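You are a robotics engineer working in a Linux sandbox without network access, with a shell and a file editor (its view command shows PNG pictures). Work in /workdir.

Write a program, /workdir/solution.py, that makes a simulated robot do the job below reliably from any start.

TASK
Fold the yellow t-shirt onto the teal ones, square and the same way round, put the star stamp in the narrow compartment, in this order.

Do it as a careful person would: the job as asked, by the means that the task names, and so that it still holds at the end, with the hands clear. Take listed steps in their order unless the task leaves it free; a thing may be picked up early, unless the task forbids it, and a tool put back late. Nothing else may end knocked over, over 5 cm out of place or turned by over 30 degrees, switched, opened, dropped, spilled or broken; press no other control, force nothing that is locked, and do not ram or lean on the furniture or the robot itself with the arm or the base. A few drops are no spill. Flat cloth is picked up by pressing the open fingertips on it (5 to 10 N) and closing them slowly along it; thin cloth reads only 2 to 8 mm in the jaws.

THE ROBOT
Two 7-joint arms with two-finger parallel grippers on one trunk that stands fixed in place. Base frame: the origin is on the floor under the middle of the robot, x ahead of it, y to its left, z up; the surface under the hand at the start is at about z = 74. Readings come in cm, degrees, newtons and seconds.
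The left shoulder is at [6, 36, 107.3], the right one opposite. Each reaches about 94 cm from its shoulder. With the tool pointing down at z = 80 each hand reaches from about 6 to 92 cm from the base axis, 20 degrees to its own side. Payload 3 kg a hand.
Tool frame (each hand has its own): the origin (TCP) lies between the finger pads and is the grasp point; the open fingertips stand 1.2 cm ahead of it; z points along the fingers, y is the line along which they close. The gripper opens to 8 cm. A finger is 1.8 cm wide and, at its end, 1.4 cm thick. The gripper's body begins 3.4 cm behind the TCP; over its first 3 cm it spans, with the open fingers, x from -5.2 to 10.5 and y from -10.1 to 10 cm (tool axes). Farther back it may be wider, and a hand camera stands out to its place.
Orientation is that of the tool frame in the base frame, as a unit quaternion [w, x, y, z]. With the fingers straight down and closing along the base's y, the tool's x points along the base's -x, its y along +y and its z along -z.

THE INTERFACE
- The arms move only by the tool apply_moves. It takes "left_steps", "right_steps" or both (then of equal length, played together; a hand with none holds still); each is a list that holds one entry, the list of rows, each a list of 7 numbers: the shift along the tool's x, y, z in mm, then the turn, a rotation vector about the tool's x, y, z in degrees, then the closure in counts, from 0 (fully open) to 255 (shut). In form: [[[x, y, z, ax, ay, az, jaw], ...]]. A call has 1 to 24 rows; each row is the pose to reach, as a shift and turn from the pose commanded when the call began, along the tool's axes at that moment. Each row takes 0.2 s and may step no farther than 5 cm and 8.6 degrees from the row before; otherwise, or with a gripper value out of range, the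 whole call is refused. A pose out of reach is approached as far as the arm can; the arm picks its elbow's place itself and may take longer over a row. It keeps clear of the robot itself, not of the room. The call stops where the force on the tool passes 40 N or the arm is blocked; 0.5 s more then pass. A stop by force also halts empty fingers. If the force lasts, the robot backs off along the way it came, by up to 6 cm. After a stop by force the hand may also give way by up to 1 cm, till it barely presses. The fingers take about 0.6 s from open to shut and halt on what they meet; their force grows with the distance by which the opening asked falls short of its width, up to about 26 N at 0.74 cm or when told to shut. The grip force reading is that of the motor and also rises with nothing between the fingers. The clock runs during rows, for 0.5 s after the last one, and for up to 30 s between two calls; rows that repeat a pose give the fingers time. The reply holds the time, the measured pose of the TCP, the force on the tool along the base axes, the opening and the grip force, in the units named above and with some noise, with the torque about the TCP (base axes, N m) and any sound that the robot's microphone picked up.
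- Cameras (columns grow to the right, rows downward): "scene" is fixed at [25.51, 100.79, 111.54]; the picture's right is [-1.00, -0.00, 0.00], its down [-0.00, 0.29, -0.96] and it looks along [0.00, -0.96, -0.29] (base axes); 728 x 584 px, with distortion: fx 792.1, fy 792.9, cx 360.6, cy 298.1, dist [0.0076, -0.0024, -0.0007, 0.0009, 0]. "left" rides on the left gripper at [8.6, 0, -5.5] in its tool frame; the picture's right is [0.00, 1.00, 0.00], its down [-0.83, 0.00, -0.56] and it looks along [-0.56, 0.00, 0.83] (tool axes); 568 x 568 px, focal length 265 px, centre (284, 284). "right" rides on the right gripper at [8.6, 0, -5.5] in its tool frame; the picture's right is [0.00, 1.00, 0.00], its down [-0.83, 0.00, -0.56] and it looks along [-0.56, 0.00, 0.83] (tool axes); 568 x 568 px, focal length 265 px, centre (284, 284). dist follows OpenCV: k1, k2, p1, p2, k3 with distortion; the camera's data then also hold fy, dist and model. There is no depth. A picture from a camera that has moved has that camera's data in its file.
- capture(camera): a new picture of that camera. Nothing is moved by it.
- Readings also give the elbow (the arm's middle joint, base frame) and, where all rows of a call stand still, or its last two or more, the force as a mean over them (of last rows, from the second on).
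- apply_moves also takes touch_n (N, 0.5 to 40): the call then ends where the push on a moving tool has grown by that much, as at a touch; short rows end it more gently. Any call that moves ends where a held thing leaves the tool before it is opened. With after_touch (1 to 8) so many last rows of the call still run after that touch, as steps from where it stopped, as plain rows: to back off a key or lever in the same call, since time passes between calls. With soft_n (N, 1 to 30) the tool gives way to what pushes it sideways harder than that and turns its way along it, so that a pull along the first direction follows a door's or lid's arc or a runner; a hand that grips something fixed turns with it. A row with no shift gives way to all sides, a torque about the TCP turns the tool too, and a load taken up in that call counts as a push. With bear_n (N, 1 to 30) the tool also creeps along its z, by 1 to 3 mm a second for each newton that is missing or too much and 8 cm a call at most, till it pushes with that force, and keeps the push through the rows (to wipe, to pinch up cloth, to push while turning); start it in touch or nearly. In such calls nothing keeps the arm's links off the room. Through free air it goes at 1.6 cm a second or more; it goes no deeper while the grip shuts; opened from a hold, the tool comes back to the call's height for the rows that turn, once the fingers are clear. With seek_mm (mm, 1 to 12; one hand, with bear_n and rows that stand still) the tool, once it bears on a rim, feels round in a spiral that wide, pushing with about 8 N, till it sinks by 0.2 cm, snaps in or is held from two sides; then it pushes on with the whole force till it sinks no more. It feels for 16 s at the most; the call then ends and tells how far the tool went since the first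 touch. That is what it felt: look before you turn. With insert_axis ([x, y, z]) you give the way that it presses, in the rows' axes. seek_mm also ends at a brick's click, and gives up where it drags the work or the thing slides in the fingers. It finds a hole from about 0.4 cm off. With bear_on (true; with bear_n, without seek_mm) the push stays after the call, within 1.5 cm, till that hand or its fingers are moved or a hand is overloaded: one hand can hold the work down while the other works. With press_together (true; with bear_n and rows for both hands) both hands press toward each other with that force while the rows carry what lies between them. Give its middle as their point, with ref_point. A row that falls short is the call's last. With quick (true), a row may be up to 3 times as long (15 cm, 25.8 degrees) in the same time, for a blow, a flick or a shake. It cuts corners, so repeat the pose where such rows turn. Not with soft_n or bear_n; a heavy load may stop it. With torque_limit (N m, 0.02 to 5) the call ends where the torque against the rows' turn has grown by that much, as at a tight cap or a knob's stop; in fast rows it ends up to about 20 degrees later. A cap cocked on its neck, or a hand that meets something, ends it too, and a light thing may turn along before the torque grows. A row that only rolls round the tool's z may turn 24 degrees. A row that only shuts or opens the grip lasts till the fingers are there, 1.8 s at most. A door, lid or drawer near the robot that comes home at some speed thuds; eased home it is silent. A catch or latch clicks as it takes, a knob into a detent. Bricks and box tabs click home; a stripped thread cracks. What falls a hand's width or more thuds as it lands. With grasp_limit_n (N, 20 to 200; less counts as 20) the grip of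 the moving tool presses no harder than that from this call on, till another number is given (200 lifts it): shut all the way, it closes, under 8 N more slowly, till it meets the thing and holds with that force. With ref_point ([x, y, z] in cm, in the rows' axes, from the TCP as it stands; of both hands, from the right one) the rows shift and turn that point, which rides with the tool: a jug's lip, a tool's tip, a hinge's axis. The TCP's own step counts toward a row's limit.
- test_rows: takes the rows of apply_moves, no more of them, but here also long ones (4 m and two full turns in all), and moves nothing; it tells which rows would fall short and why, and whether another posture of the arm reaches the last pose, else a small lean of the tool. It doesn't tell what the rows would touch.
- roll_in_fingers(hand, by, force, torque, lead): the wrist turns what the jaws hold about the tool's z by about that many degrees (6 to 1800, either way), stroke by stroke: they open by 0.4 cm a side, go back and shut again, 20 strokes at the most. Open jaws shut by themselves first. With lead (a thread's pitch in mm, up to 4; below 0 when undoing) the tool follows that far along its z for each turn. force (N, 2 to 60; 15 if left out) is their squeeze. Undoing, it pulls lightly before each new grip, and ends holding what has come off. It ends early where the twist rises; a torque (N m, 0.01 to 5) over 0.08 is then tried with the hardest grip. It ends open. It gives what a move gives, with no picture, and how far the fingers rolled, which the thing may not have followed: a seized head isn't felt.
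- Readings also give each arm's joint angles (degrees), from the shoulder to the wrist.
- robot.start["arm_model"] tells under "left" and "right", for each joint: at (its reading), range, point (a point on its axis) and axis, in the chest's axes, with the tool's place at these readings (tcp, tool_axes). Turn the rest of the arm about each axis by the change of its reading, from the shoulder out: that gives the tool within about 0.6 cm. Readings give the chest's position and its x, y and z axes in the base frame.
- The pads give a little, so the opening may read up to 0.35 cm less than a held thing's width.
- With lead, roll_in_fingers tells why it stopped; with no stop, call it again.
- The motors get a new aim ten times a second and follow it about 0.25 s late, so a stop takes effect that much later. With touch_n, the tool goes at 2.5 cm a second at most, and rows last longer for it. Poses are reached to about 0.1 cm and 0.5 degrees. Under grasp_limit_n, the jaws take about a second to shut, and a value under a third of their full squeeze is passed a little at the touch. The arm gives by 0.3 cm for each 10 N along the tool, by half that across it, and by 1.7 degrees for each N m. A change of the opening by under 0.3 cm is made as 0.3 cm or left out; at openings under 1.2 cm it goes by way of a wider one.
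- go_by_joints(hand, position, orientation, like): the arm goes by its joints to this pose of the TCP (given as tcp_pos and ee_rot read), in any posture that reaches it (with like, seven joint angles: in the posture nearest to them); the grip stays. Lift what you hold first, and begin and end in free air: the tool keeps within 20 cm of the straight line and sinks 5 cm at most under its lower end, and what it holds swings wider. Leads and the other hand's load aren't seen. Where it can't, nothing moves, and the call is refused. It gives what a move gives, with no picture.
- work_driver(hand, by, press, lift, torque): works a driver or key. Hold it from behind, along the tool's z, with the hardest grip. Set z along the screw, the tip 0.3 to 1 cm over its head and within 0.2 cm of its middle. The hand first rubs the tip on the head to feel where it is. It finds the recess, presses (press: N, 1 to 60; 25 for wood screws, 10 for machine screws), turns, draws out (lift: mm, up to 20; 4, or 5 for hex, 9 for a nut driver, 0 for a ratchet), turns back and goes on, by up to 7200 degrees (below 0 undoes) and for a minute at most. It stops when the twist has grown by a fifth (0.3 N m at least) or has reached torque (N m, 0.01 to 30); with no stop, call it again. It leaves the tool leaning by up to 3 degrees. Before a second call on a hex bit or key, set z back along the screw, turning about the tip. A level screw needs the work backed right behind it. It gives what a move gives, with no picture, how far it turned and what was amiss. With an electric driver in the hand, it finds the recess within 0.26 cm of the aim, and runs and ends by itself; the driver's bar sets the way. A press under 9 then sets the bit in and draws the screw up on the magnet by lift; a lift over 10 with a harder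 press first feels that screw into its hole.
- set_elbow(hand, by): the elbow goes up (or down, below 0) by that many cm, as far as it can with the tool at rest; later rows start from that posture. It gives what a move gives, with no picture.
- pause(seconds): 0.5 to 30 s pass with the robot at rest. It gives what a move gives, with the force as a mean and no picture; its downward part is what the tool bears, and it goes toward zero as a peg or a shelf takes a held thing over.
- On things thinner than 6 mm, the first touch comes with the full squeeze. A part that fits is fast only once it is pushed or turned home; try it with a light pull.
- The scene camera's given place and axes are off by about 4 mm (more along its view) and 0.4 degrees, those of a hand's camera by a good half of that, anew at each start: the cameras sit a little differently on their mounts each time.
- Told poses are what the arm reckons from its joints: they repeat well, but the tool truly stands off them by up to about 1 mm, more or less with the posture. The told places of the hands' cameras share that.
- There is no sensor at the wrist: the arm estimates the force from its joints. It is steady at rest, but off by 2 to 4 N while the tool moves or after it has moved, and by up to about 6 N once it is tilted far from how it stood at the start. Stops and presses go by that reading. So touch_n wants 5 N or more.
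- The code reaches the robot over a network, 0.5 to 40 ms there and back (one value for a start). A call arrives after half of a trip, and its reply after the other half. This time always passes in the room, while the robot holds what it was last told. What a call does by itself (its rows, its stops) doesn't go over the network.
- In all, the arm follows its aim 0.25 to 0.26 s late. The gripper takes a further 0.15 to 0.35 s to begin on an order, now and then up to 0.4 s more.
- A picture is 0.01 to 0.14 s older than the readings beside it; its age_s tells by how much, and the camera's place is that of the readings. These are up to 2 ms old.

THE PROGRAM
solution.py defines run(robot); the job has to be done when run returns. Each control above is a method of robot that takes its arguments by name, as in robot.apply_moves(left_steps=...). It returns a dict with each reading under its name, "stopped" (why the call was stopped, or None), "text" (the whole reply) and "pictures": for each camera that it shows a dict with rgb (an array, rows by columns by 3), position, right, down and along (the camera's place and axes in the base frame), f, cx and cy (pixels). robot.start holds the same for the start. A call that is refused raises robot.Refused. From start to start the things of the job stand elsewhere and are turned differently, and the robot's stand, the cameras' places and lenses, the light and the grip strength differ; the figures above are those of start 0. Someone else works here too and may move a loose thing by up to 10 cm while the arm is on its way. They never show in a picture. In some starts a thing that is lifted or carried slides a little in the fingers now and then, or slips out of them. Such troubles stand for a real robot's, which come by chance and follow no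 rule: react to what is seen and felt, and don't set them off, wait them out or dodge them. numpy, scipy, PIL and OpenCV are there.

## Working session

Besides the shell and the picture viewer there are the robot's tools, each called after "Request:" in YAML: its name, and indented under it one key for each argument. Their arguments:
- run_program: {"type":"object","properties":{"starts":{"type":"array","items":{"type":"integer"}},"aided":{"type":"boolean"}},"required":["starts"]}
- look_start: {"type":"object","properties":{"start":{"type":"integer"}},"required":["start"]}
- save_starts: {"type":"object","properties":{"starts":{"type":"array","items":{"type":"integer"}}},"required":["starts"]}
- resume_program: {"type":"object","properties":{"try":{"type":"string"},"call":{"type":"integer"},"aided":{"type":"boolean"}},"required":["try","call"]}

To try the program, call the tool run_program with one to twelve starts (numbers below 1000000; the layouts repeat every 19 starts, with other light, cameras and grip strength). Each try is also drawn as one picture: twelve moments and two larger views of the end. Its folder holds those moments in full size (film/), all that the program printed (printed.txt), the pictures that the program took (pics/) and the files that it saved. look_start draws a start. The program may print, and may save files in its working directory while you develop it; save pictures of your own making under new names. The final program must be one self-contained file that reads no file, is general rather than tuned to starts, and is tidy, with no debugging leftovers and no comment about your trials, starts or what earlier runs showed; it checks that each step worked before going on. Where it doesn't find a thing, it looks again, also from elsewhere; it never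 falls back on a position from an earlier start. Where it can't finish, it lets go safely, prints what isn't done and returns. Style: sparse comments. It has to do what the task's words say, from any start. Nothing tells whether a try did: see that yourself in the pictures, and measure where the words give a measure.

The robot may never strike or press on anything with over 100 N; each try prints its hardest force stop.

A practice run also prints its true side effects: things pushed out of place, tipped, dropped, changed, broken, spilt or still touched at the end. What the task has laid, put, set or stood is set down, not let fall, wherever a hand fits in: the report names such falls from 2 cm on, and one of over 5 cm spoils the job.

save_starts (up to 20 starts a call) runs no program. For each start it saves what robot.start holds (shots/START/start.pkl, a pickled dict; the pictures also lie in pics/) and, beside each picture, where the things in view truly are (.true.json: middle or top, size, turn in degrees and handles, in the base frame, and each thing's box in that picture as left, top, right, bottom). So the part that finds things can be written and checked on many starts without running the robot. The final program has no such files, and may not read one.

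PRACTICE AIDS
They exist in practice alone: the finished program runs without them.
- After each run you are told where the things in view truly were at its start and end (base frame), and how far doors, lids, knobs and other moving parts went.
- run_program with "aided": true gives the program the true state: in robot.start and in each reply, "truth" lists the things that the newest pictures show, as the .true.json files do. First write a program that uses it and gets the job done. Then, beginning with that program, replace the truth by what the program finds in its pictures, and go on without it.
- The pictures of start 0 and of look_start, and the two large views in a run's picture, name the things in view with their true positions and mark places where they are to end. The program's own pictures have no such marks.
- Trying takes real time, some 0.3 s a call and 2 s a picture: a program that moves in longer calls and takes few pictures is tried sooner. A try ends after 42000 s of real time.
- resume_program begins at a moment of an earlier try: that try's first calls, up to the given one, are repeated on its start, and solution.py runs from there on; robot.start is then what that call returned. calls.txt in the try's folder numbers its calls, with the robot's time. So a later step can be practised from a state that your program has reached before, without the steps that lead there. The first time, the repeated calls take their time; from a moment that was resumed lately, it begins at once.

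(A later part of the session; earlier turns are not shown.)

```bash
cd /workdir && cat src/fold.py src/job.py src/dbg.py tmp/e7.py
```

```text
class Spoilt(Trouble):
    """The shirt does not lie as it should and has to be spread out anew."""


class Folder(Bench):
    """Spreads the shirt out face down, folds it and lays it on the pile."""

    def open_corner(self, lie, point):
        """The corner of the outline that is this point of the pattern and nothing else."""
        xy = lie.place(point)
        others = lie.place([q for q in KEY_POINTS if np.any(q != point)])
        seen = min(lie.cloth.corners, key=lambda c: np.linalg.norm(c.p - xy))
        alone = np.linalg.norm(others - xy, axis=1).min() > 8 and min(lie.layers(xy[None]))[0] < 2.0
        return seen if alone and np.linalg.norm(seen.p - xy) < 4.0 else None

    def pair_grips(self, lie, point):
        """Pinches for both hands at this point of the pattern and at its twin."""
        pair = [self.open_corner(lie, point * [1, side]) for side in (1, -1)]
        if not all(pair):
            return None
        pair.sort(key=lambda c: -c.p[1])
        line = pair[0].p - pair[1].p
        poses = {h: self.pinch_pose(h, c.p + 1.7 * c.inward, left_of(line), bearing(line) - 90 - 90 * SIDE[h], slack=45)
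                 for h, c in zip(HANDS, pair)}
        return poses if all(poses.values()) and abs(wrap(bearing(line) - 90)) < 65 else None

    def lay_by_pair(self, lie, poses, span, drop):
        line = (poses["left"].p - poses["right"].p)[:2]
        inward = left_of(line) * np.sign(left_of(line) @ (lie.cloth.centre - poses["left"].p[:2]))
        show(self, "pair", lie.cloth, [q.p for q in poses.values()], lie)  #DBG
        self.pinch(poses, 3.6, still=inward)
        yaws = {h: poses[h].yaw - (bearing(line) - 90) for h in HANDS}
        up = self.side_by_side(span - 1, max(self.near + 20, 58), drop + 5, yaws)
        self.go(**{h: [self.raised(h, 10), up[h]] for h in HANDS})
        self.lay(span, drop, yaws)

    def lay_by_diagonal(self, cloth, wish):
        """Lift the shirt by a corner, at best the one near `wish`, take the far end too and lay it out."""
        options = []
        for corner in cloth.corners:
            pose = self.pinch_pose("right", corner.p + 1.3 * corner.inward, left_of(corner.inward), slack=45)
            if pose:
                options.append((corner.angle / 4 + np.linalg.norm(corner.p - wish) + 40 * sum(
                    np.linalg.norm(corner.p - spot) < 2 for spot in self.missed), corner.p, pose))
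        if not options:
            return self.fetch(cloth)
        _, spot, pose = min(options, key=lambda o: o[0])
        self.missed.append(spot)
        show(self, "heap", cloth, [pose.p])  #DBG
        self.pinch({"right": pose}, 3.8, 3.0)
        span = min(self.take_lowest() + 0.5, 2 * (self.lane - self.wall) - 22)
        yaws = {"left": -90, "right": 90}
        up = self.side_by_side(span - 4, max(self.near + 20, 58), 44, yaws)
        self.go(right=[Pose((self.pos("right") + up["right"].p) / 2), up["right"]],
                left=[Pose((self.pos("left") + up["left"].p) / 2, tilt=self.pose("left").tilt / 2), up["left"]])
        self.lay(span, 32, yaws)
        self.missed = []

    def fetch(self, cloth):
        """Pinch the shirt wherever a hand can and bring it to the free stretch."""
        inner = from_map(np.argwhere(cloth.depth > 1.5)[::40, ::-1])
        for xy in sorted(inner, key=lambda q: np.linalg.norm(q - [self.near + 15, self.lane])):
            for h in HANDS[::-1]:
                level = self.pile.top - self.table if self.pile.outside(xy) < 10 else 0.0
                pose = self.pinch_pose(h, xy, heading(90), slack=90, level=level)
                if pose:
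                    self.pinch({h: pose}, 5.0, 6.0)
                    self.go(**{h: self.raised(h, 45)})
                    return self.put_down()
        raise Trouble("the shirt is out of reach")

    def study(self, height=54):
        cloth = self.look(self.spot, height)
        self.spot = cloth.centre
        lie = fit_lie(cloth)
        if lie: log(self, f"fit err={lie.error:.2f} v={lie.values.round(1).tolist()} area={cloth.area:.0f} over={lie.turned_over:.1f}")  #DBG
        return cloth, lie if lie is not None and lie.error < 1.2 else None

    def spread(self):
        """One move toward the shirt lying flat and face down, hem to the robot; True once it does."""
        cloth, lie = self.study()
        self.spot = np.array([max(self.near, 34) + 22, self.lane])
        if lie is None:
            if cloth.area < 600:
                cloth = self.look(cloth.centre, 32, 0.6)
            self.lay_by_diagonal(cloth, cloth.centre + 14 * heading(115))
            return False
        sleeves = sorted(lie.place([SLEEVE, SLEEVE * [1, -1]]), key=lambda p: -p[1])
        if lie.is_flat and abs(wrap(lie.values[2])) < 15 and lie.origin[0] > self.near + 0.5:
            if not any(stars(cloth.rgb, cloth.mask)):
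                self.lie = lie
                return True
            self.lay_by_diagonal(cloth, sleeves[0])
            return False
        for point, drop in ((HEM, NECK[0]), (SLEEVE, SLEEVE[0] + 1)):
            poses = self.pair_grips(lie, point)
            if poses:
                self.lay_by_pair(lie, poses, 2 * point[1] - 2.2, drop)
                return False
        self.lay_by_diagonal(cloth, sleeves[1])
        return False

    def turn_over(self, crease, normal, lean, low=2.3):
        """Carry the held edge over the crease, as far as each hand can, and leave it there."""
        ways = {}
        for h in HANDS:
            p, start = self.pos(h), self.pose(h)
            reach = (p[:2] - crease) @ normal
            ways[h] = []
            for k in np.linspace(0, 1, 11)[1:]:
                z = (1 - k) * max(p[2], self.table + 2) + k * (self.table + low) + 0.75 * reach * math.sin(k * math.pi)
                q = Pose(at(p[:2] - normal * (reach - BEND / 2) * (1 - math.cos(k * math.pi)), z), start.yaw,
                         (1 - k) * start.tilt + k * lean[h] * normal)
                fits = self.clear_of_room(q._replace(tilt=self.lean_to_reach(h, q.p, q.tilt)), self.table + 0.3)
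                ways[h].append(q if fits or not ways[h] else ways[h][-1])
        self.go(**ways, hold=1)
        log(self, "over")  #DBG
        snap(self, "left", "right")  #DBG
        self.wipe_off(HANDS, -normal)

    def fold_side(self, lie, side):
        """Fold the left side (1) or the right side (-1) of the shirt, with its sleeve, onto its back."""
        along, out = lie.axes[0], side * lie.axes[1]
        crease = lie.origin + out * (self.pile.size[1] - 0.2) / 2
        far = "left" if side > 0 else "right"
        edge = lie.cloth.edge
        hem = min(lie.cloth.corners, key=lambda c: np.linalg.norm(c.p - lie.place(HEM * [1, side]))).p
        sleeve = edge[np.argmax(edge @ (out + 0.3 * along))]
        poses = {far: self.pinch_pose(far, sleeve - 1.2 * out - 0.4 * along, out, slack=30),
                 OTHER[far]: self.pinch_pose(OTHER[far], hem - 0.6 * out + 1.0 * along, out, slack=30)}
        show(self, "side", lie.cloth, [q.p for q in poses.values() if q], lie)  #DBG
        if not all(poses.values()):
            raise Spoilt("the side of the shirt is out of reach")
        self.pinch(poses, 3.4, still=-out)
        draw = out * (np.clip(min(self.tray_side - 4.5, 4) - hem[1], 0.5, 12) if side > 0 else 0.5)
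        self.go(**{h: [Pose(self.pos(h) + 0.7 * UP), Pose(self.pos(h) + at(draw, 3.5 if h == far else 0.8))] for h in HANDS}, step=3.0)
        self.check_holds(HANDS)
        self.turn_over(crease + draw, out, {far: 0, OTHER[far]: 18 if side < 0 else 0})
        self.spot = lie.cloth.centre + draw - 4 * out

    def fold_left(self):
        lie, self.lie = self.lie or self.study()[1], None
        if lie is None or not lie.is_flat:
            raise Spoilt("the shirt does not lie flat")
        self.fold_side(lie, 1)
        return True

    def fold_right(self):
        cloth, lie = self.study(50)
        if lie is None:
            show(self, "bad", cloth)  #DBG
            raise Spoilt("the left side is not folded well")
        self.fold_side(lie, -1)
        return True


import time, json, pickle
T0=time.time()
LOG=[]
def tee(g):
    for t in g.state.get('truth',[]):
        if 'yellow' in t['name']: return t
def log(g,tag,full=True):
    t=tee(g)
    s=f"[{tag}] t={g.state['time_s']} c={getattr(g,'ncall',0)} r={time.time()-T0:.0f}"
    if full:
        s+=f" L={g.pos('left').round(1).tolist()} {g.gap('left')} R={g.pos('right').round(1).tolist()} {g.gap('right')}"+f" elb={np.round(g.state['left_elbow']).tolist()}{np.round(g.state['right_elbow']).tolist()}"
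        if t: s+=f"\n     own={t['own_corners']} neck={t['neck']} open={t['lies_open']} top={t['top_z']}"
    open('log.txt','a').write(s.replace(', ',',')+'\n')
_note=Arms.note
def note2(self,reply):
    self.ncall=getattr(self,'ncall',0)+1
    return _note(self,reply)
Arms.note=note2
NSHOW=[0]
def show(g,tag,cloth,pts=(),lie=None,box=None):
    lines=[lie.place(outline_of(PATTERN.polygon))] if lie else []
    if box: lines.append(box.place(box.size/2*np.array([[1,1],[1,-1],[-1,-1],[-1,1]])))
    im=cloth.rgb[:,:,::-1].copy(); im[cloth.known==0]//=2
    if cloth.found: cv2.polylines(im,[to_map(cloth.edge).round().astype(np.int32)],True,(255,0,0),1)
    for l in lines: cv2.polylines(im,[to_map(l).round().astype(np.int32)],True,(0,160,0),1)
    for p in pts: cv2.circle(im,tuple(to_map(p[:2]).round().astype(int).tolist()),4,(0,0,255),1)
    t=tee(g)
    if t:
        for k,p in enumerate(t['own_corners']+[t['neck']]): cv2.putText(im,'01BAn'[k],tuple(to_map(p[:2]).round().astype(int).tolist()),0,0.4,(255,0,255),1)
    NSHOW[0]+=1
    c=to_map(cloth.centre if cloth.found else [55,-30]).astype(int)
    im=cv2.getRectSubPix(im,(360,360),(float(c[0]),float(c[1])))
    cv2.imwrite(f'v{NSHOW[0]:02d}_{tag}.png',im)
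    pickle.dump((cloth.pic,t),open(f'v{NSHOW[0]:02d}_{tag}.pkl','wb'))
STARTS=[[47.78, 8.33], [66.24, 21.4], [40.93, 3.42], [62.84, 13.18], [56.32, 20.18], [62.12, 16.07], [47.88, 7.9], [56.12, 10.8], [59.52, 10.36], [54.21, 27.6], [58.55, 21.29], [40.78, 5.26], [49.71, 17.29], [53.48, 10.39], [56.11, 20.16], [52.8, 9.03], [61.87, 18.37], [64.1, 13.28], [58.08, 23.79]]

def which(robot):
    return int(np.argmin(np.linalg.norm(np.array(STARTS)-robot.start['left_tcp_pos'][:2],axis=1)))

def snap(g,*cams):
    for c in cams: g.picture(c)
def resume(robot,k):
    S=pickle.load(open(f'/workdir/shots/{k}/start.pkl','rb'))
    robot.start.update({key:v for key,v in S.items() if key not in robot.start})
    g=Folder(robot)
    g.aim_gap={h:(0 if g.gap(h)<1.5 else g.gap(h)) for h in HANDS}
    return g


def run(robot):
    g = Folder(robot); g.missed=[]; g.lie=None
    try:
        g.find_pile(); g.find_table(); g.spot=np.array([62,-42.])
        log(g,f"limits {g.near} {g.wall} tray {g.tray_side:.1f} lane {g.lane:.1f}",False)
        for i in range(5):
            try:
                if g.spread(): break
            except Trouble as e:
                log(g, "TROUBLE " + str(e)); g.put_down()
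        else: raise Trouble('never flat')
        g.fold_left(); g.fold_right()
        cloth=g.look(g.spot,45,0.8); show(g,'strip',cloth,box=Box(cloth.edge,[1,0])); log(g,'end')
    except Trouble as e:
        log(g, "TROUBLE " + str(e)); print("TROUBLE", e)cat: src/job.py: No such file or directory
```

Request:
run_program:
  starts: [0,2,3,6,9,11,16,18]
  aided: true

```text
start 0: the program ran to its end; ended at 254 s after 99 calls; force stops 4, the hardest at 60 N; side effects: none; picture: runs/011_start0/film.png
truly, at the start (base frame, cm): yellow t-shirt middle [67.3, -50.1, 76.2], its own corners (two of the hem, then the upper outer ends) [[62.6, -53.0, 74.3], [67.7, -49.4, 74.2], [71.4, -55.8, 74.1], [61.4, -39.3, 74.2]], the middle of its top edge [71.4, -46.0, 74.2], 22% lying open; star stamp middle [35.4, 46.5, 77.1], turned -88.0 degrees; narrow compartment top [37.0, 21.1, 74.5], turned -90.0 degrees; folded teal t-shirt middle [52.9, 21.0, 77.6], turned -90.0 degrees; folded teal t-shirt middle [53.6, 21.0, 75.5], turned -91.0 degrees; shirt tray middle [49.9, 21.1, 74.8], turned -90.0 degrees
truly, at the end (base frame, cm): yellow t-shirt middle [58.0, -14.9, 76.9], its own corners (two of the hem, then the upper outer ends) [[63.2, -11.5, 74.2], [59.9, -2.2, 74.6], [68.2, -16.4, 74.1], [40.8, -16.6, 74.1]], the middle of its top edge [56.9, -17.5, 77.4], 22% lying open; star stamp middle [35.4, 46.5, 77.1], turned -88.0 degrees; narrow compartment top [37.0, 21.1, 74.5], turned -90.0 degrees; folded teal t-shirt middle [52.9, 21.0, 77.6], turned -90.0 degrees; shirt tray middle [49.9, 21.1, 74.8], turned -90.0 degrees; folded teal t-shirt middle [53.6, 21.0, 75.5], turned -91.0 degrees
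TROUBLE never flat

start 2: the program ran to its end; ended at 228 s after 93 calls; force stops 0; side effects: none; picture: runs/011_start2/film.png
truly, at the start (base frame, cm): yellow t-shirt middle [59.5, -49.4, 76.2], its own corners (two of the hem, then the upper outer ends) [[55.3, -53.0, 74.3], [59.8, -48.8, 74.2], [64.4, -54.5, 74.1], [52.2, -39.6, 74.2]], the middle of its top edge [63.0, -44.8, 74.2], 22% lying open; star stamp middle [33.5, 40.4, 77.1], turned -100.0 degrees; narrow compartment top [35.5, 18.1, 74.5], turned -109.0 degrees; folded teal t-shirt middle [50.5, 12.6, 77.6], turned -109.0 degrees; folded teal t-shirt middle [51.0, 12.5, 75.5], turned -110.0 degrees; shirt tray middle [47.6, 13.8, 74.8], turned -109.0 degrees
truly, at the end (base frame, cm): yellow t-shirt middle [43.2, -37.6, 74.6], its own corners (two of the hem, then the upper outer ends) [[59.0, -23.4, 74.2], [34.7, -12.4, 75.1], [56.0, -33.9, 75.2], [53.7, -58.1, 74.3]], the middle of its top edge [39.7, -54.5, 74.9], 57% lying open; star stamp middle [33.5, 40.4, 77.1], turned -100.0 degrees; narrow compartment top [35.5, 18.1, 74.5], turned -109.0 degrees; folded teal t-shirt middle [50.5, 12.6, 77.6], turned -109.0 degrees; shirt tray middle [47.6, 13.8, 74.8], turned -109.0 degrees; folded teal t-shirt middle [51.0, 12.5, 75.5], turned -110.0 degrees
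TROUBLE never flat

start 3: the program ran to its end; ended at 164 s after 69 calls; force stops 0; side effects: none; picture: runs/011_start3/film.png
truly, at the start (base frame, cm): yellow t-shirt middle [63.2, -49.6, 76.2], its own corners (two of the hem, then the upper outer ends) [[58.2, -52.0, 74.3], [63.6, -49.0, 74.2], [66.6, -55.7, 74.1], [58.6, -38.2, 74.2]], the middle of its top edge [67.7, -46.0, 74.2], 22% lying open; star stamp middle [32.0, 45.9, 77.1], turned -84.0 degrees; narrow compartment top [31.7, 24.3, 74.5], turned -91.0 degrees; folded teal t-shirt middle [47.6, 23.9, 77.6], turned -90.0 degrees; folded teal t-shirt middle [48.3, 23.9, 75.5], turned -91.0 degrees; shirt tray middle [44.5, 24.1, 74.8], turned -91.0 degrees
truly, at the end (base frame, cm): yellow t-shirt middle [57.3, -12.3, 74.7], its own corners (two of the hem, then the upper outer ends) [[35.5, -14.8, 75.6], [35.2, -8.2, 75.3], [68.5, -17.1, 75.2], [68.3, -7.4, 75.6]], the middle of its top edge [77.4, -13.2, 74.2], 53% lying open; star stamp middle [32.0, 45.9, 77.1], turned -84.0 degrees; narrow compartment top [31.7, 24.3, 74.5], turned -91.0 degrees; folded teal t-shirt middle [47.6, 23.9, 77.6], turned -90.0 degrees; folded teal t-shirt middle [48.3, 23.9, 75.5], turned -91.0 degrees; shirt tray middle [44.5, 24.1, 74.8], turned -91.0 degrees

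start 6: the program ran to its end; ended at 187 s after 78 calls; force stops 1, the hardest at 42 N; side effects: none; picture: runs/011_start6/film.png
truly, at the start (base frame, cm): yellow t-shirt middle [76.5, -55.8, 76.2], its own corners (two of the hem, then the upper outer ends) [[71.6, -58.4, 74.3], [76.8, -55.2, 74.2], [80.1, -61.8, 74.1], [71.4, -44.6, 74.2]], the middle of its top edge [80.8, -52.0, 74.2], 22% lying open; star stamp middle [43.2, 34.9, 77.1], turned -103.0 degrees; narrow compartment top [42.9, 12.6, 74.5], turned -87.0 degrees; folded teal t-shirt middle [58.8, 13.4, 77.6], turned -86.0 degrees; shirt tray middle [55.7, 13.4, 74.8], turned -87.0 degrees; folded teal t-shirt middle [59.7, 13.8, 75.5], turned -87.0 degrees
truly, at the end (base frame, cm): yellow t-shirt middle [58.1, -17.9, 74.7], its own corners (two of the hem, then the upper outer ends) [[35.5, -21.5, 74.8], [36.6, -15.1, 75.4], [70.4, -13.4, 75.8], [69.0, -15.5, 77.2]], the middle of its top edge [77.9, -19.1, 74.2], 56% lying open; star stamp middle [43.2, 34.9, 77.1], turned -103.0 degrees; narrow compartment top [42.9, 12.6, 74.5], turned -87.0 degrees; folded teal t-shirt middle [58.8, 13.4, 77.6], turned -86.0 degrees; shirt tray middle [55.7, 13.4, 74.8], turned -87.0 degrees; folded teal t-shirt middle [59.7, 13.8, 75.5], turned -87.0 degrees

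start 9: the program ran to its end; ended at 155 s after 57 calls; force stops 1, the hardest at 52 N; side effects: none; picture: runs/011_start9/film.png
truly, at the start (base frame, cm): yellow t-shirt middle [70.1, -44.8, 76.2], its own corners (two of the hem, then the upper outer ends) [[64.7, -46.2, 74.3], [70.6, -44.3, 74.2], [72.2, -51.5, 74.1], [67.9, -32.7, 74.2]], the middle of its top edge [75.2, -42.2, 74.2], 22% lying open; star stamp middle [49.4, 49.5, 77.1], turned -113.0 degrees; narrow compartment top [46.5, 31.1, 74.5], turned -95.0 degrees; folded teal t-shirt middle [62.3, 29.6, 77.6], turned -94.0 degrees; folded teal t-shirt middle [63.0, 29.3, 75.5], turned -95.0 degrees; shirt tray middle [59.3, 30.0, 74.8], turned -95.0 degrees
truly, at the end (base frame, cm): yellow t-shirt middle [62.6, -13.6, 74.6], its own corners (two of the hem, then the upper outer ends) [[41.3, -26.2, 75.9], [41.0, -8.6, 75.5], [71.7, -15.9, 76.2], [76.8, -25.8, 76.0]], the middle of its top edge [82.6, -10.4, 74.2], 70% lying open; star stamp middle [49.4, 49.5, 77.1], turned -113.0 degrees; narrow compartment top [46.5, 31.1, 74.5], turned -95.0 degrees; folded teal t-shirt middle [62.3, 29.6, 77.6], turned -94.0 degrees; folded teal t-shirt middle [63.0, 29.3, 75.5], turned -95.0 degrees; shirt tray middle [59.3, 30.0, 74.8], turned -95.0 degrees
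TROUBLE stopped in row 10 (left hand): the force on the tool passed its limit at 52 N (the readings are from after the stop); the commanded pose is now the measured one

start 11: the program ran to its end; ended at 201 s after 81 calls; force stops 0; side effects: none; picture: runs/011_start11/film.png
truly, at the start (base frame, cm): yellow t-shirt middle [61.3, -60.6, 76.2], its own corners (two of the hem, then the upper outer ends) [[55.7, -61.2, 74.3], [61.8, -60.2, 74.2], [62.4, -67.5, 74.1], [60.7, -48.3, 74.2]], the middle of its top edge [66.7, -58.7, 74.2], 22% lying open; star stamp middle [36.2, 35.3, 77.1], turned -61.0 degrees; narrow compartment top [32.9, 16.9, 74.5], turned -98.0 degrees; folded teal t-shirt middle [48.6, 14.5, 77.6], turned -97.0 degrees; folded teal t-shirt middle [49.3, 13.9, 75.5], turned -99.0 degrees; shirt tray middle [45.6, 15.1, 74.8], turned -98.0 degrees
truly, at the end (base frame, cm): yellow t-shirt middle [58.1, -16.7, 74.8], its own corners (two of the hem, then the upper outer ends) [[36.0, -20.4, 75.3], [35.1, -12.4, 75.3], [66.3, -10.5, 76.0], [64.9, -19.3, 75.8]], the middle of its top edge [78.1, -16.6, 74.2], 49% lying open; star stamp middle [36.2, 35.3, 77.1], turned -61.0 degrees; narrow compartment top [32.9, 16.9, 74.5], turned -98.0 degrees; folded teal t-shirt middle [48.6, 14.5, 77.6], turned -97.0 degrees; folded teal t-shirt middle [49.3, 13.9, 75.5], turned -99.0 degrees; shirt tray middle [45.6, 15.1, 74.8], turned -98.0 degrees

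start 16: the program ran to its end; ended at 152 s after 58 calls; force stops 1, the hardest at 40 N; side effects: none; picture: runs/011_start16/film.png
truly, at the start (base frame, cm): yellow t-shirt middle [80.6, -44.7, 76.2], its own corners (two of the hem, then the upper outer ends) [[76.0, -47.7, 74.3], [81.0, -44.0, 74.2], [84.8, -50.3, 74.1], [74.5, -34.0, 74.2]], the middle of its top edge [84.6, -40.5, 74.2], 22% lying open; star stamp middle [47.4, 41.6, 77.1], turned -106.0 degrees; narrow compartment top [47.4, 17.1, 74.5], turned -84.0 degrees; folded teal t-shirt middle [63.2, 18.7, 77.6], turned -83.0 degrees; folded teal t-shirt middle [64.1, 19.4, 75.5], turned -84.0 degrees; shirt tray middle [60.1, 18.6, 74.8], turned -84.0 degrees
truly, at the end (base frame, cm): yellow t-shirt middle [62.1, -19.0, 74.6], its own corners (two of the hem, then the upper outer ends) [[38.9, -29.1, 75.5], [40.7, -12.5, 75.7], [72.7, -19.8, 77.5], [74.7, -32.1, 75.6]], the middle of its top edge [81.8, -18.7, 74.2], 73% lying open; star stamp middle [47.4, 41.6, 77.1], turned -106.0 degrees; narrow compartment top [47.4, 17.1, 74.5], turned -84.0 degrees; folded teal t-shirt middle [63.2, 18.7, 77.6], turned -83.0 degrees; shirt tray middle [60.1, 18.6, 74.8], turned -84.0 degrees; folded teal t-shirt middle [64.1, 19.4, 75.5], turned -84.0 degrees
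TROUBLE the side of the shirt is out of reach

start 18: the program ran to its end; ended at 255 s after 94 calls; force stops 0; side effects: none; picture: runs/011_start18/film.png
truly, at the start (base frame, cm): yellow t-shirt middle [65.0, -44.1, 76.2], its own corners (two of the hem, then the upper outer ends) [[59.5, -44.4, 74.3], [65.6, -43.7, 74.2], [65.8, -51.1, 74.1], [65.1, -31.8, 74.2]], the middle of its top edge [70.6, -42.5, 74.2], 22% lying open; star stamp middle [31.0, 47.5, 77.1], turned -102.0 degrees; narrow compartment top [33.2, 31.9, 74.5], turned -94.0 degrees; folded teal t-shirt middle [49.1, 30.6, 77.6], turned -93.0 degrees; folded teal t-shirt middle [49.7, 30.4, 75.5], turned -94.0 degrees; shirt tray middle [46.0, 31.0, 74.8], turned -94.0 degrees
truly, at the end (base frame, cm): yellow t-shirt middle [49.1, -12.4, 74.6], its own corners (two of the hem, then the upper outer ends) [[57.9, -8.6, 75.8], [36.2, 11.8, 75.3], [69.1, -0.4, 75.0], [36.4, -35.6, 75.6]], the middle of its top edge [60.5, -25.1, 74.2], 67% lying open; star stamp middle [31.0, 47.5, 77.1], turned -102.0 degrees; narrow compartment top [33.2, 31.9, 74.5], turned -94.0 degrees; shirt tray middle [46.0, 31.0, 74.8], turned -94.0 degrees; folded teal t-shirt middle [49.1, 30.6, 77.6], turned -93.0 degrees; folded teal t-shirt middle [49.7, 30.4, 75.5], turned -94.0 degrees; whale body middle [49.2, -21.6, 47.2], turned -90.0 degrees
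TROUBLE never flat
```

```bash
cd /workdir; ls runs/011_start3/; cat runs/011_start3/log.txt | cut -c1-220; cat tmp/tile.py
```

```text
calls.txt
film
film.png
log.txt
pics
printed.txt
solution.py
v01_heap.pkl
v01_heap.png
v02_pair.pkl
v02_pair.png
v03_pair.pkl
v03_pair.png
v04_side.pkl
v04_side.png
v05_side.pkl
v05_side.png
v06_strip.pkl
v06_strip.png
[pile [47.28 24.18] 0.6 [20.67 17.42] ends -10.66 11.15 top 77.51] t=4.7 c=4 r=4
[limits 24.599999999999994 -69.4 tray 13.0 lane -14.0] t=6.4 c=6 r=5
[fit err=2.88 v=[60.8,-19.6,-59.9,27.0,13.0] area=321 over=15.7] t=8.9 c=8 r=7 L=[38.0,27.9,110.0] 8.0 R=[58.8,-42.1,121.7] 8.0 elb=[-8.0,39.0,136.0][14.0,-37.0,139.0]
     own=[[58.2,-52.0,74.3],[63.6,-49.0,74.2],[66.6,-55.7,74.1],[58.6,-38.2,74.2]] neck=[67.7,-46.0,74.2] open=0.22 top=80.5
[STOP stopped in row 1 (right hand): the force on the tool changed by as much as was asked; the commanded pose now l] t=17.8 c=12 r=29
[touch right z=75.84 f=2.9] t=17.8 c=12 r=29
[pinched] t=24.0 c=13 r=81 L=[38.0,28.0,110.0] 8.0 R=[58.0,-39.5,75.6] 0.3 elb=[-8.0,39.0,137.0][29.0,-34.0,130.0]
     own=[[58.0,-52.1,74.3],[63.6,-49.0,74.2],[66.6,-55.7,74.1],[57.8,-38.5,74.1]] neck=[67.7,-46.0,74.2] open=0.22 top=80.4
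[tip [ 53.2 -14.6 108.5]] t=37.4 c=19 r=169 L=[38.2,3.3,112.9] 8.0 R=[50.1,-14.0,158.9] 0.27 elb=[-2.0,41.0,139.0][11.0,-34.0,140.0]
     own=[[50.5,-13.4,123.3],[52.4,-14.9,108.2],[45.8,-8.6,110.4],[50.3,-14.4,157.0]] neck=[48.1,-16.8,131.8] open=0.13 top=158.7
[took] t=44.0 c=21 r=205 L=[53.1,-15.0,109.9] 0.27 R=[50.0,-14.0,159.0] 0.27 elb=[24.0,24.0,132.0][11.0,-34.0,140.0]
     own=[[50.5,-13.3,123.4],[53.7,-14.3,107.6],[45.5,-8.3,110.5],[50.3,-14.4,157.0]] neck=[48.1,-16.8,131.8] open=0.13 top=158.7
[hangs] t=50.6 c=23 r=260 L=[75.9,10.7,109.9] 0.27 R=[76.0,-38.8,109.9] 0.26 elb=[30.0,25.0,126.0][28.0,-32.0,131.0]
     own=[[76.7,-9.8,88.1],[76.8,11.4,110.9],[74.1,0.1,79.9],[76.1,-39.9,108.2]] neck=[75.8,-24.8,86.0] open=0.17 top=112.1
[laid] t=54.6 c=24 r=295 L=[38.0,10.8,76.2] 0.27 R=[37.9,-38.8,76.2] 0.26 elb=[20.0,23.0,134.0][23.0,-34.0,135.0]
     own=[[57.1,-9.8,75.0],[38.9,11.6,77.1],[65.1,0.8,74.3],[38.0,-39.9,74.4]] neck=[59.1,-24.4,74.2] open=0.65 top=78.4
[fit err=0.57 v=[24.0,-1.3,-32.6,-173.6,12.2] area=964 over=20.6] t=61.7 c=27 r=322 L=[38.0,27.9,110.1] 8.0 R=[58.1,-14.2,120.9] 8.0 elb=[-7.0,44.0,136.0][18.0,-30.0,137.0]
     own=[[57.0,-10.2,74.9],[34.5,11.6,74.9],[65.1,0.7,74.3],[37.9,-39.8,74.4]] neck=[59.1,-24.5,74.2] open=0.66 top=76.8
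[STOP stopped in row 1 (left hand): the force on the tool changed by as much as was asked; the commanded pose now li] t=69.8 c=29 r=344
[touch left z=75.52 f=2.5] t=69.8 c=29 r=344
[STOP stopped in row 1 (right hand): the force on the tool changed by as much as was asked; the commanded pose now l] t=71.3 c=30 r=354
[touch right z=75.48 f=3.6] t=71.3 c=30 r=354
[pinched] t=73.5 c=31 r=373 L=[62.0,1.4,75.5] 0.35 R=[36.5,-37.5,75.4] 0.42 elb=[30.0,20.0,123.0][24.0,-34.0,135.0]
     own=[[56.9,-10.1,75.4],[34.5,11.6,74.9],[62.8,2.5,74.1],[36.0,-38.5,74.9]] neck=[57.8,-23.7,75.2] open=0.6 top=76.7
[hangs] t=79.4 c=33 r=431 L=[78.3,9.5,112.3] 0.35 R=[78.2,-37.5,112.2] 0.37 elb=[30.0,26.0,126.0][31.0,-32.0,128.0]
     own=[[78.9,-27.7,78.9],[78.8,2.6,79.0],[78.6,10.8,110.8],[78.3,-38.7,111.7]] neck=[82.4,-14.1,102.8] open=0.18 top=112.2
[laid] t=83.3 c=34 r=467 L=[38.1,9.4,76.0] 0.35 R=[38.0,-37.5,76.0] 0.37 elb=[20.0,22.0,134.0][23.0,-32.0,135.0]
     own=[[69.2,-28.6,74.2],[69.3,2.8,75.0],[38.2,10.8,74.5],[38.0,-38.7,75.4]] neck=[47.0,-14.2,74.6] open=0.74 top=76.4
[fit err=0.40 v=[69.1,-13.4,-179.2,-179.6,15.0] area=1119 over=11.1] t=90.1 c=37 r=494 L=[38.0,27.8,110.1] 8.0 R=[58.3,-14.3,120.8] 8.0 elb=[-7.0,43.0,136.0][18.0,-30.0,137.0]
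     own=[[69.2,-28.6,74.2],[69.3,2.8,75.0],[37.9,10.5,74.9],[36.8,-38.5,75.6]] neck=[46.9,-14.1,74.8] open=0.75 top=76.4
[STOP stopped in row 1 (left hand): the force on the tool changed by as much as was asked; the commanded pose now li] t=96.5 c=39 r=512
[touch left z=75.48 f=2.4] t=96.5 c=39 r=512
[STOP stopped in row 1 (right hand): the force on the tool changed by as much as was asked; the commanded pose now l] t=98.1 c=40 r=523
[touch right z=75.47 f=1.7] t=98.1 c=40 r=523
[pinched] t=100.2 c=41 r=538 L=[66.4,1.3,75.5] 0.34 R=[66.3,-27.4,75.4] 0.35 elb=[32.0,21.0,120.0][32.0,-28.0,126.0]
     own=[[66.4,-28.8,74.2],[66.5,2.7,74.9],[38.7,10.6,74.8],[37.2,-38.5,75.6]] neck=[47.1,-14.1,74.6] open=0.71 top=76.4
[hangs] t=106.9 c=43 r=589 L=[87.0,0.1,121.1] 0.34 R=[87.0,-28.2,121.1] 0.34 elb=[31.0,25.0,124.0][31.0,-31.0,128.0]
     own=[[87.7,-29.6,120.0],[87.7,1.2,120.4],[89.8,3.2,87.1],[92.0,-31.3,86.4]] neck=[89.4,-14.6,79.4] open=0.14 top=122.1
[laid] t=111.9 c=44 r=627 L=[38.2,0.0,76.0] 0.34 R=[38.2,-28.1,75.9] 0.35 elb=[21.0,20.0,132.0][22.0,-30.0,135.0]
     own=[[38.3,-29.5,74.6],[38.3,1.4,75.4],[69.5,9.0,74.3],[68.6,-38.7,74.6]] neck=[77.6,-14.1,74.2] open=0.91 top=76.9
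[fit err=0.26 v=[35.0,-14.4,0.0,-26.3,21.8] area=1466 over=-0.5] t=118.8 c=47 r=646 L=[38.2,27.8,110.1] 8.0 R=[58.3,-14.1,120.8] 7.95 elb=[-7.0,42.0,137.0][18.0,-30.0,137.0]
     own=[[35.7,-29.4,75.7],[35.4,1.3,75.4],[69.5,9.0,74.3],[68.6,-38.7,74.5]] neck=[77.6,-14.1,74.2] open=0.97 top=76.9
[STOP stopped in row 1 (left hand): the force on the tool changed by as much as was asked; the commanded pose now li] t=124.6 c=49 r=656
[touch left z=75.49 f=-0.5] t=124.6 c=49 r=656
[STOP stopped in row 1 (right hand): the force on the tool changed by as much as was asked; the commanded pose now l] t=126.2 c=50 r=664
[touch right z=75.50 f=1.9] t=126.2 c=50 r=664
[pinched] t=128.3 c=51 r=680 L=[68.2,6.7,75.5] 0.3 R=[36.0,-1.2,75.5] 0.29 elb=[33.0,23.0,121.0][19.0,-20.0,132.0]
     own=[[35.6,-29.4,75.7],[35.0,-1.1,74.7],[70.0,6.7,74.5],[68.6,-38.7,74.5]] neck=[77.6,-14.1,74.2] open=0.95 top=77.0
[over] t=132.4 c=53 r=714 L=[68.1,-14.1,76.4] 0.29 R=[35.9,-6.1,76.4] 0.26 elb=[31.0,16.0,111.0][19.0,-22.0,134.0]
     own=[[35.4,-27.1,75.7],[34.9,-6.1,75.6],[70.0,-14.2,75.5],[68.3,-37.4,74.7]] neck=[77.3,-12.6,74.2] open=0.77 top=77.3
[fit err=0.22 v=[35.1,-12.6,-0.6,88.6,13.6] area=1143 over=6.0] t=140.1 c=58 r=735 L=[37.9,28.0,110.0] 7.98 R=[59.7,-15.3,116.6] 7.95 elb=[-10.0,26.0,134.0][19.0,-30.0,137.0]
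     own=[[35.4,-27.1,75.7],[35.2,-7.8,75.3],[68.5,-16.8,75.5],[68.3,-37.3,74.6]] neck=[77.5,-12.8,74.2] open=0.76 top=76.5
[STOP stopped in row 1 (right hand): the force on the tool changed by as much as was asked; the commanded pose now l] t=146.2 c=60 r=747
[touch right z=75.48 f=2.5] t=146.2 c=60 r=747
[STOP stopped in row 1 (left hand): the force on the tool changed by as much as was asked; the commanded pose now li] t=147.7 c=61 r=757
[touch left z=75.52 f=1.2] t=147.7 c=61 r=757
[pinched] t=149.8 c=62 r=775 L=[36.6,-25.2,75.5] 0.3 R=[67.5,-35.0,75.4] 0.3 elb=[7.0,5.0,117.0][33.0,-31.0,125.0]
     own=[[35.6,-25.3,75.8],[35.0,-8.3,75.3],[68.4,-16.8,75.5],[68.2,-35.0,75.1]] neck=[77.4,-12.9,74.2] open=0.75 top=76.5
[over] t=153.7 c=64 r=811 L=[36.7,-19.0,76.4] 0.29 R=[67.7,-9.9,76.3] 0.3 elb=[7.0,7.0,123.0][31.0,-21.0,123.0]
     own=[[35.7,-19.0,76.7],[35.0,-8.3,75.3],[68.6,-17.0,75.3],[68.4,-9.9,76.0]] neck=[77.4,-13.2,74.2] open=0.55 top=76.9
[end] t=164.1 c=69 r=873 L=[38.0,27.8,110.2] 8.0 R=[61.1,-13.2,111.4] 8.0 elb=[-10.0,26.0,134.0][21.0,-28.0,135.0]
     own=[[35.5,-14.8,75.6],[35.2,-8.2,75.3],[68.5,-17.1,75.2],[68.3,-7.4,75.6]] neck=[77.4,-13.2,74.2] open=0.53 top=76.7
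import sys,cv2,numpy as np,os
def tile(files,out,h=400,cols=4,label=True):
    ims=[]
    for f in files:
        im=cv2.imread(f) if isinstance(f,str) else f
        im=cv2.resize(im,(int(im.shape[1]*h/im.shape[0]),h),interpolation=cv2.INTER_AREA if im.shape[0]>h else cv2.INTER_CUBIC)
        if label and isinstance(f,str): cv2.putText(im,os.path.basename(f)[:-4],(3,14),0,0.45,(0,0,255),1)
        ims.append(im)
    rows=[np.hstack(ims[i:i+cols]) for i in range(0,len(ims),cols)]
    w=max(r.shape[1] for r in rows)
    cv2.imwrite(out,np.vstack([np.pad(r,((0,0),(0,w-r.shape[1]),(0,0))) for r in rows]))
if __name__=='__main__':
    tile(sys.argv[3:],'/workdir/tmp/t.png',int(sys.argv[1]),int(sys.argv[2]))
```

```bash
cd /workdir && for k in 0 2 6 9 11 16 18; do echo == $k; grep -E "fit|TROUBLE|STOP|SHORT|limits|upright" runs/011_start$k/log.txt | cut -c1-200 | sed 's/ L=.*//'; ls runs/011_start$k/v*.png | xargs -n1 basename | tr '\n' ' '; echo; done
```

```text
== 0
[limits 30.0 -69.20000000000002 tray 9.4 lane -17.6] t=7.0 c=6 r=6
[fit err=2.93 v=[65.9,-20.1,-62.0,25.8,13.2] area=317 over=15.4] t=8.8 c=8 r=7
[STOP stopped in row 1 (right hand): the force on the tool changed by as much as was asked; the commanded pose now l] t=17.5 c=12 r=38
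[fit err=0.69 v=[26.1,-4.2,-37.5,-176.4,12.2] area=925 over=20.8] t=61.2 c=27 r=336
[STOP stopped in row 1 (right hand): the force on the tool changed by as much as was asked; the commanded pose now l] t=67.5 c=29 r=344
[STOP stopped in row 2 (right hand): the force on the tool passed its limit at 60 N (the readings are from after the] t=68.8 c=30 r=351
[upright left [51.5,-48.6,-31.1,150.6,-23.6,75.1,36.5] -> [13.6,-41.2,0.5,151.7,0.2,69.9,14.2]] t=108.4 c=44 r=615
[fit err=0.65 v=[24.5,-3.1,-34.9,-174.6,12.2] area=916 over=21.1] t=108.4 c=45 r=616
[STOP stopped in row 1 (right hand): the force on the tool passed its limit at 45 N (the readings are from after the] t=115.3 c=47 r=624
[STOP stopped in row 2 (right hand): the force on the tool passed its limit at 53 N (the readings are from after the] t=116.6 c=48 r=630
[fit err=0.74 v=[26.1,-3.5,-38.3,-176.6,12.3] area=925 over=20.7] t=152.5 c=62 r=895
[STOP stopped in row 1 (right hand): the force on the tool changed by as much as was asked; the commanded pose now l] t=158.7 c=64 r=900
[STOP stopped in row 2 (right hand): the force on the tool passed its limit at 43 N (the readings are from after the] t=159.7 c=65 r=904
[fit err=0.72 v=[24.9,-2.9,-37.4,-176.5,12.3] area=910 over=20.9] t=201.3 c=79 r=1142
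[STOP stopped in row 1 (right hand): the force on the tool changed by as much as was asked; the commanded pose now l] t=207.6 c=81 r=1145
[SHORT ['left','right'] [array([ 76.,  6.,110.]),array([ 76.,-42.,110.])] left hand out of reach,approached as far as the arm can: row 5 (row 5: joint 1 at its end (1 is at the shoulder); short by 1.8
[STOP the left arm fell short] t=235.6 c=92 r=1301
[TROUBLE the left arm fell short] t=235.6 c=92 r=1301
[upright left [80.5,-69.6,-48.7,148.0,-45.0,91.7,57.0] -> [13.4,-41.4,0.5,152.4,0.0,68.6,13.9]] t=252.7 c=98 r=1378
[upright right [60.3,-3.5,-34.8,151.7,-4.0,31.2,-31.3] -> [26.2,-2.9,-0.2,151.7,-0.2,31.3,-34.0]] t=254.5 c=99 r=1379
[TROUBLE never flat] t=254.5 c=99 r=1379
v01_heap.png v02_heap.png v03_heap.png v04_heap.png v05_heap.png 
== 2
[limits 24.599999999999994 -75.20000000000002 tray -2.0 lane -29.0] t=8.3 c=6 r=6
[fit err=2.85 v=[50.8,-79.1,53.2,-36.7,11.3] area=324 over=15.1] t=10.0 c=8 r=8
[STOP stopped in row 1 (right hand): the force on the tool changed by as much as was asked; the commanded pose now l] t=17.4 c=12 r=30
[fit err=1.57 v=[49.1,-14.8,-141.8,193.0,11.7] area=662 over=20.2] t=57.4 c=27 r=310
[STOP stopped in row 1 (right hand): the force on the tool changed by as much as was asked; the commanded pose now l] t=63.3 c=29 r=320
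[SHORT ['left','right'] [array([ 58., -7.,118.]),array([ 58.,-51.,118.])] left hand out of reach,approached as far as the arm can: row 16 (row 16: joint 1 at its end (1 is at the shoulder); short by 0
[STOP the left arm fell short] t=89.6 c=39 r=537
[TROUBLE the left arm fell short] t=89.6 c=39 r=537
[upright left [70.8,-60.3,-43.7,148.7,-37.1,84.8,49.6] -> [13.6,-41.3,0.5,151.6,-0.1,70.0,13.9]] t=106.2 c=45 r=643
[upright right [63.0,-14.4,-56.7,157.7,-22.3,32.5,-34.0] -> [-14.4,-9.6,26.5,158.4,8.9,30.5,-56.0]] t=109.3 c=46 r=645
[fit err=2.61 v=[74.8,-27.6,219.4,-94.1,14.8] area=368 over=20.7] t=111.8 c=48 r=647
[STOP stopped in row 1 (right hand): the force on the tool changed by as much as was asked; the commanded pose now l] t=120.3 c=52 r=672
[upright right [-56.6,6.6,67.4,93.1,-3.6,97.1,11.0] -> [-0.7,2.8,8.0,93.1,1.0,97.0,7.2]] t=164.0 c=67 r=933
[fit err=0.89 v=[21.7,-22.4,-34.5,-174.2,12.6] area=933 over=20.6] t=164.0 c=68 r=934
[STOP stopped in row 1 (right hand): the force on the tool changed by as much as was asked; the commanded pose now l] t=170.2 c=70 r=944
[TROUBLE the pinch caught no cloth] t=172.2 c=71 r=951
[upright right [-10.0,-10.7,-32.9,163.9,-13.3,25.8,-65.9] -> [-10.1,-10.7,-32.8,163.9,-13.2,25.7,-66.0]] t=178.1 c=76 r=967
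[fit err=0.89 v=[21.7,-22.4,-34.3,-173.7,12.5] area=934 over=20.7] t=181.1 c=78 r=970
[STOP stopped in row 1 (right hand): the force on the tool changed by as much as was asked; the commanded pose now l] t=187.0 c=80 r=978
[TROUBLE never flat] t=228.5 c=93 r=1176
v01_heap.png v02_heap.png v03_heap.png v04_heap.png v05_heap.png 
== 6
[limits 34.39999999999999 -79.20000000000002 tray 0.8 lane -26.2] t=7.7 c=6 r=6
[fit err=2.82 v=[77.5,-24.5,-69.7,26.6,13.5] area=336 over=16.5] t=9.4 c=8 r=8
[STOP stopped in row 1 (right hand): the force on the tool changed by as much as was asked; the commanded pose now l] t=18.3 c=12 r=30
[fit err=0.59 v=[25.7,-11.7,-35.6,-175.3,12.1] area=931 over=21.0] t=61.5 c=27 r=319
[STOP stopped in row 1 (right hand): the force on the tool changed by as much as was asked; the commanded pose now l] t=67.4 c=29 r=326
[STOP stopped in row 2 (right hand): the force on the tool passed its limit at 42 N (the readings are from after the] t=68.6 c=30 r=332
[upright left [136.0,61.4,-135.2,148.7,38.3,85.2,-22.6] -> [13.6,-41.3,0.4,151.9,0.2,69.5,13.4]] t=111.7 c=44 r=646
[fit err=0.68 v=[68.6,-24.3,181.6,181.3,15.4] area=1070 over=11.4] t=111.7 c=45 r=647
[STOP stopped in row 1 (left hand): the force on the tool changed by as much as was asked; the commanded pose now li] t=117.7 c=47 r=659
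[STOP stopped in row 1 (right hand): the force on the tool changed by as much as was asked; the commanded pose now l] t=119.3 c=48 r=668
[fit err=0.48 v=[36.2,-26.4,0.5,96.1,18.1] area=1406 over=0.0] t=140.1 c=55 r=781
[STOP stopped in row 1 (left hand): the force on the tool changed by as much as was asked; the commanded pose now li] t=146.2 c=57 r=799
[STOP stopped in row 1 (right hand): the force on the tool changed by as much as was asked; the commanded pose now l] t=147.7 c=58 r=809
[upright right [-20.7,7.4,35.3,94.5,-1.1,91.3,15.1] -> [3.1,6.3,9.8,94.4,1.8,91.3,12.9]] t=163.9 c=66 r=890
[fit err=0.23 v=[35.4,-19.3,-4.3,87.4,14.1] area=1181 over=5.3] t=163.9 c=67 r=891
[STOP stopped in row 1 (right hand): the force on the tool changed by as much as was asked; the commanded pose now l] t=170.0 c=69 r=902
[STOP stopped in row 1 (left hand): the force on the tool changed by as much as was asked; the commanded pose now li] t=171.6 c=70 r=908
v01_heap.png v02_heap.png v03_pair.png v04_side.png v05_side.png v06_strip.png 
== 9
[limits 39.2 -65.0 tray 17.5 lane -12.0] t=6.7 c=6 r=5
[fit err=2.87 v=[72.1,-74.3,71.7,-21.0,12.6] area=325 over=15.6] t=9.1 c=8 r=7
[STOP stopped in row 1 (right hand): the force on the tool changed by as much as was asked; the commanded pose now l] t=17.1 c=12 r=29
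[fit err=0.55 v=[30.2,0.8,-34.4,-175.6,12.3] area=958 over=20.6] t=67.4 c=27 r=373
[STOP stopped in row 1 (left hand): the force on the tool changed by as much as was asked; the commanded pose now li] t=74.9 c=29 r=386
[STOP stopped in row 1 (right hand): the force on the tool changed by as much as was asked; the commanded pose now l] t=76.5 c=30 r=396
[fit err=0.52 v=[74.2,-11.8,-181.2,179.8,15.2] area=1093 over=11.3] t=96.9 c=37 r=538
[STOP stopped in row 1 (left hand): the force on the tool changed by as much as was asked; the commanded pose now li] t=103.5 c=39 r=553
[STOP stopped in row 1 (right hand): the force on the tool changed by as much as was asked; the commanded pose now l] t=105.0 c=40 r=563
[fit err=0.31 v=[39.8,-11.5,0.8,-96.0,18.0] area=1430 over=0.3] t=130.6 c=47 r=713
[STOP stopped in row 1 (left hand): the force on the tool changed by as much as was asked; the commanded pose now li] t=135.8 c=49 r=725
[STOP stopped in row 1 (right hand): the force on the tool changed by as much as was asked; the commanded pose now l] t=137.4 c=50 r=734
[STOP stopped in row 10 (left hand): the force on the tool passed its limit at 52 N (the readings are from after the] t=155.4 c=57 r=829
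[TROUBLE stopped in row 10 (left hand): the force on the tool passed its limit at 52 N (the readings are from after the stop); the commanded pose is now the measured one] t=155.4 c=57 r=829
v01_heap.png v02_pair.png v03_pair.png v04_side.png 
== 11
[limits 25.19999999999999 -79.60000000000002 tray 2.5 lane -24.5] t=7.6 c=6 r=7
[fit err=2.89 v=[87.0,-44.9,-126.1,-35.8,11.8] area=327 over=15.1] t=9.3 c=8 r=9
[STOP stopped in row 1 (right hand): the force on the tool changed by as much as was asked; the commanded pose now l] t=17.9 c=12 r=34
[upright right [-26.5,5.8,40.1,90.8,-0.7,97.6,14.1] -> [3.7,4.9,8.0,90.4,1.8,98.0,12.0]] t=67.0 c=27 r=334
[fit err=0.47 v=[25.7,-11.7,-38.0,182.6,12.1] area=1020 over=19.9] t=67.0 c=28 r=335
[STOP stopped in row 1 (left hand): the force on the tool changed by as much as was asked; the commanded pose now li] t=74.6 c=30 r=355
[STOP stopped in row 1 (right hand): the force on the tool changed by as much as was asked; the commanded pose now l] t=76.1 c=31 r=367
[fit err=0.33 v=[69.3,-25.0,-180.5,179.7,15.0] area=1108 over=11.1] t=96.9 c=38 r=514
[STOP stopped in row 1 (left hand): the force on the tool changed by as much as was asked; the commanded pose now li] t=103.0 c=40 r=528
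[STOP stopped in row 1 (right hand): the force on the tool changed by as much as was asked; the commanded pose now l] t=104.5 c=41 r=537
[fit err=0.36 v=[32.8,-18.8,-5.5,27.7,21.0] area=1407 over=1.4] t=124.6 c=48 r=664
[STOP stopped in row 1 (left hand): the force on the tool changed by as much as was asked; the commanded pose now li] t=130.6 c=50 r=674
[STOP stopped in row 1 (right hand): the force on the tool changed by as much as was asked; the commanded pose now l] t=132.0 c=51 r=683
[fit err=0.87 v=[36.4,-24.2,-3.9,-97.0,16.8] area=1342 over=0.2] t=153.1 c=58 r=814
[STOP stopped in row 1 (left hand): the force on the tool changed by as much as was asked; the commanded pose now li] t=159.5 c=60 r=831
[STOP stopped in row 1 (right hand): the force on the tool changed by as much as was asked; the commanded pose now l] t=161.1 c=61 r=841
[fit err=0.66 v=[36.8,-17.8,0.7,84.5,12.3] area=1048 over=9.0] t=176.4 c=69 r=900
[STOP stopped in row 1 (right hand): the force on the tool changed by as much as was asked; the commanded pose now l] t=182.7 c=71 r=915
[STOP stopped in row 1 (left hand): the force on the tool changed by as much as was asked; the commanded pose now li] t=184.3 c=72 r=926
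[upright left [-109.0,60.9,135.7,149.2,-37.8,84.2,49.6] -> [13.5,-41.0,0.4,151.8,0.5,69.3,13.3]] t=201.4 c=80 r=991
v01_heap.png v02_pair.png v03_pair.png v04_pair.png v05_side.png v06_side.png v07_strip.png 
== 16
[limits 39.2 -70.0 tray 5.3 lane -21.7] t=7.9 c=6 r=6
[fit err=2.77 v=[67.3,-72.7,44.7,-46.5,11.2] area=336 over=15.2] t=9.6 c=8 r=8
[STOP stopped in row 1 (right hand): the force on the tool changed by as much as was asked; the commanded pose now l] t=17.4 c=12 r=35
[fit err=0.50 v=[29.8,-8.9,-33.7,-175.3,12.2] area=974 over=20.4] t=62.6 c=27 r=333
[STOP stopped in row 1 (left hand): the force on the tool changed by as much as was asked; the commanded pose now li] t=70.2 c=29 r=351
[STOP stopped in row 1 (right hand): the force on the tool passed its limit at 40 N (the readings are from after the] t=71.7 c=30 r=363
[fit err=0.46 v=[74.0,-20.7,-179.6,-179.4,15.0] area=1093 over=11.3] t=92.5 c=37 r=516
[STOP stopped in row 1 (left hand): the force on the tool changed by as much as was asked; the commanded pose now li] t=99.2 c=39 r=533
[STOP stopped in row 1 (right hand): the force on the tool changed by as much as was asked; the commanded pose now l] t=100.7 c=40 r=542
[fit err=0.55 v=[40.3,-21.2,-2.9,-97.0,17.2] area=1397 over=0.1] t=127.0 c=47 r=705
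[STOP stopped in row 1 (left hand): the force on the tool changed by as much as was asked; the commanded pose now li] t=133.4 c=49 r=727
[STOP stopped in row 1 (right hand): the force on the tool changed by as much as was asked; the commanded pose now l] t=134.9 c=50 r=739
[fit err=0.65 v=[39.4,-16.1,1.5,87.6,12.9] area=1101 over=8.2] t=151.9 c=58 r=827
[TROUBLE the side of the shirt is out of reach] t=151.9 c=58 r=827
v01_heap.png v02_pair.png v03_pair.png v04_side.png v05_side.png 
== 18
[limits 24.599999999999994 -64.0 tray 18.9 lane -12.0] t=5.6 c=6 r=5
[fit err=2.85 v=[89.1,-60.7,-188.3,-102.7,13.2] area=311 over=16.0] t=8.0 c=8 r=7
[STOP stopped in row 1 (right hand): the force on the tool changed by as much as was asked; the commanded pose now l] t=17.2 c=12 r=38
[fit err=0.76 v=[23.2,-4.1,-35.1,-173.9,12.1] area=974 over=20.4] t=55.8 c=27 r=314
[STOP stopped in row 1 (right hand): the force on the tool changed by as much as was asked; the commanded pose now l] t=62.0 c=29 r=324
[fit err=0.66 v=[27.3,1.7,-39.7,181.0,12.3] area=1012 over=19.8] t=110.4 c=44 r=648
[STOP stopped in row 1 (right hand): the force on the tool changed by as much as was asked; the commanded pose now l] t=116.2 c=46 r=658
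[upright left [133.9,62.9,-134.4,148.4,39.8,86.6,-24.1] -> [13.3,-41.3,0.5,151.8,0.5,69.4,13.4]] t=166.2 c=61 r=952
[fit err=0.63 v=[27.6,1.8,-37.6,-176.9,12.3] area=1013 over=19.8] t=166.2 c=62 r=953
[STOP stopped in row 1 (right hand): the force on the tool changed by as much as was asked; the commanded pose now l] t=172.1 c=64 r=963
[fit err=0.83 v=[27.5,2.0,-38.5,-176.8,12.4] area=977 over=20.2] t=211.7 c=79 r=1164
[STOP stopped in row 1 (right hand): the force on the tool changed by as much as was asked; the commanded pose now l] t=217.8 c=81 r=1170
[TROUBLE never flat] t=255.3 c=94 r=1364
v01_heap.png v02_heap.png v03_heap.png v04_heap.png v05_heap.png 
```

```bash
cd /workdir && python3 tmp/tile.py 360 4 runs/011_start3/v0[2-6]*.png runs/011_start6/v0[4-6]*.png runs/011_start11/v0[4-7]*.png
```

```text
(no output)
```

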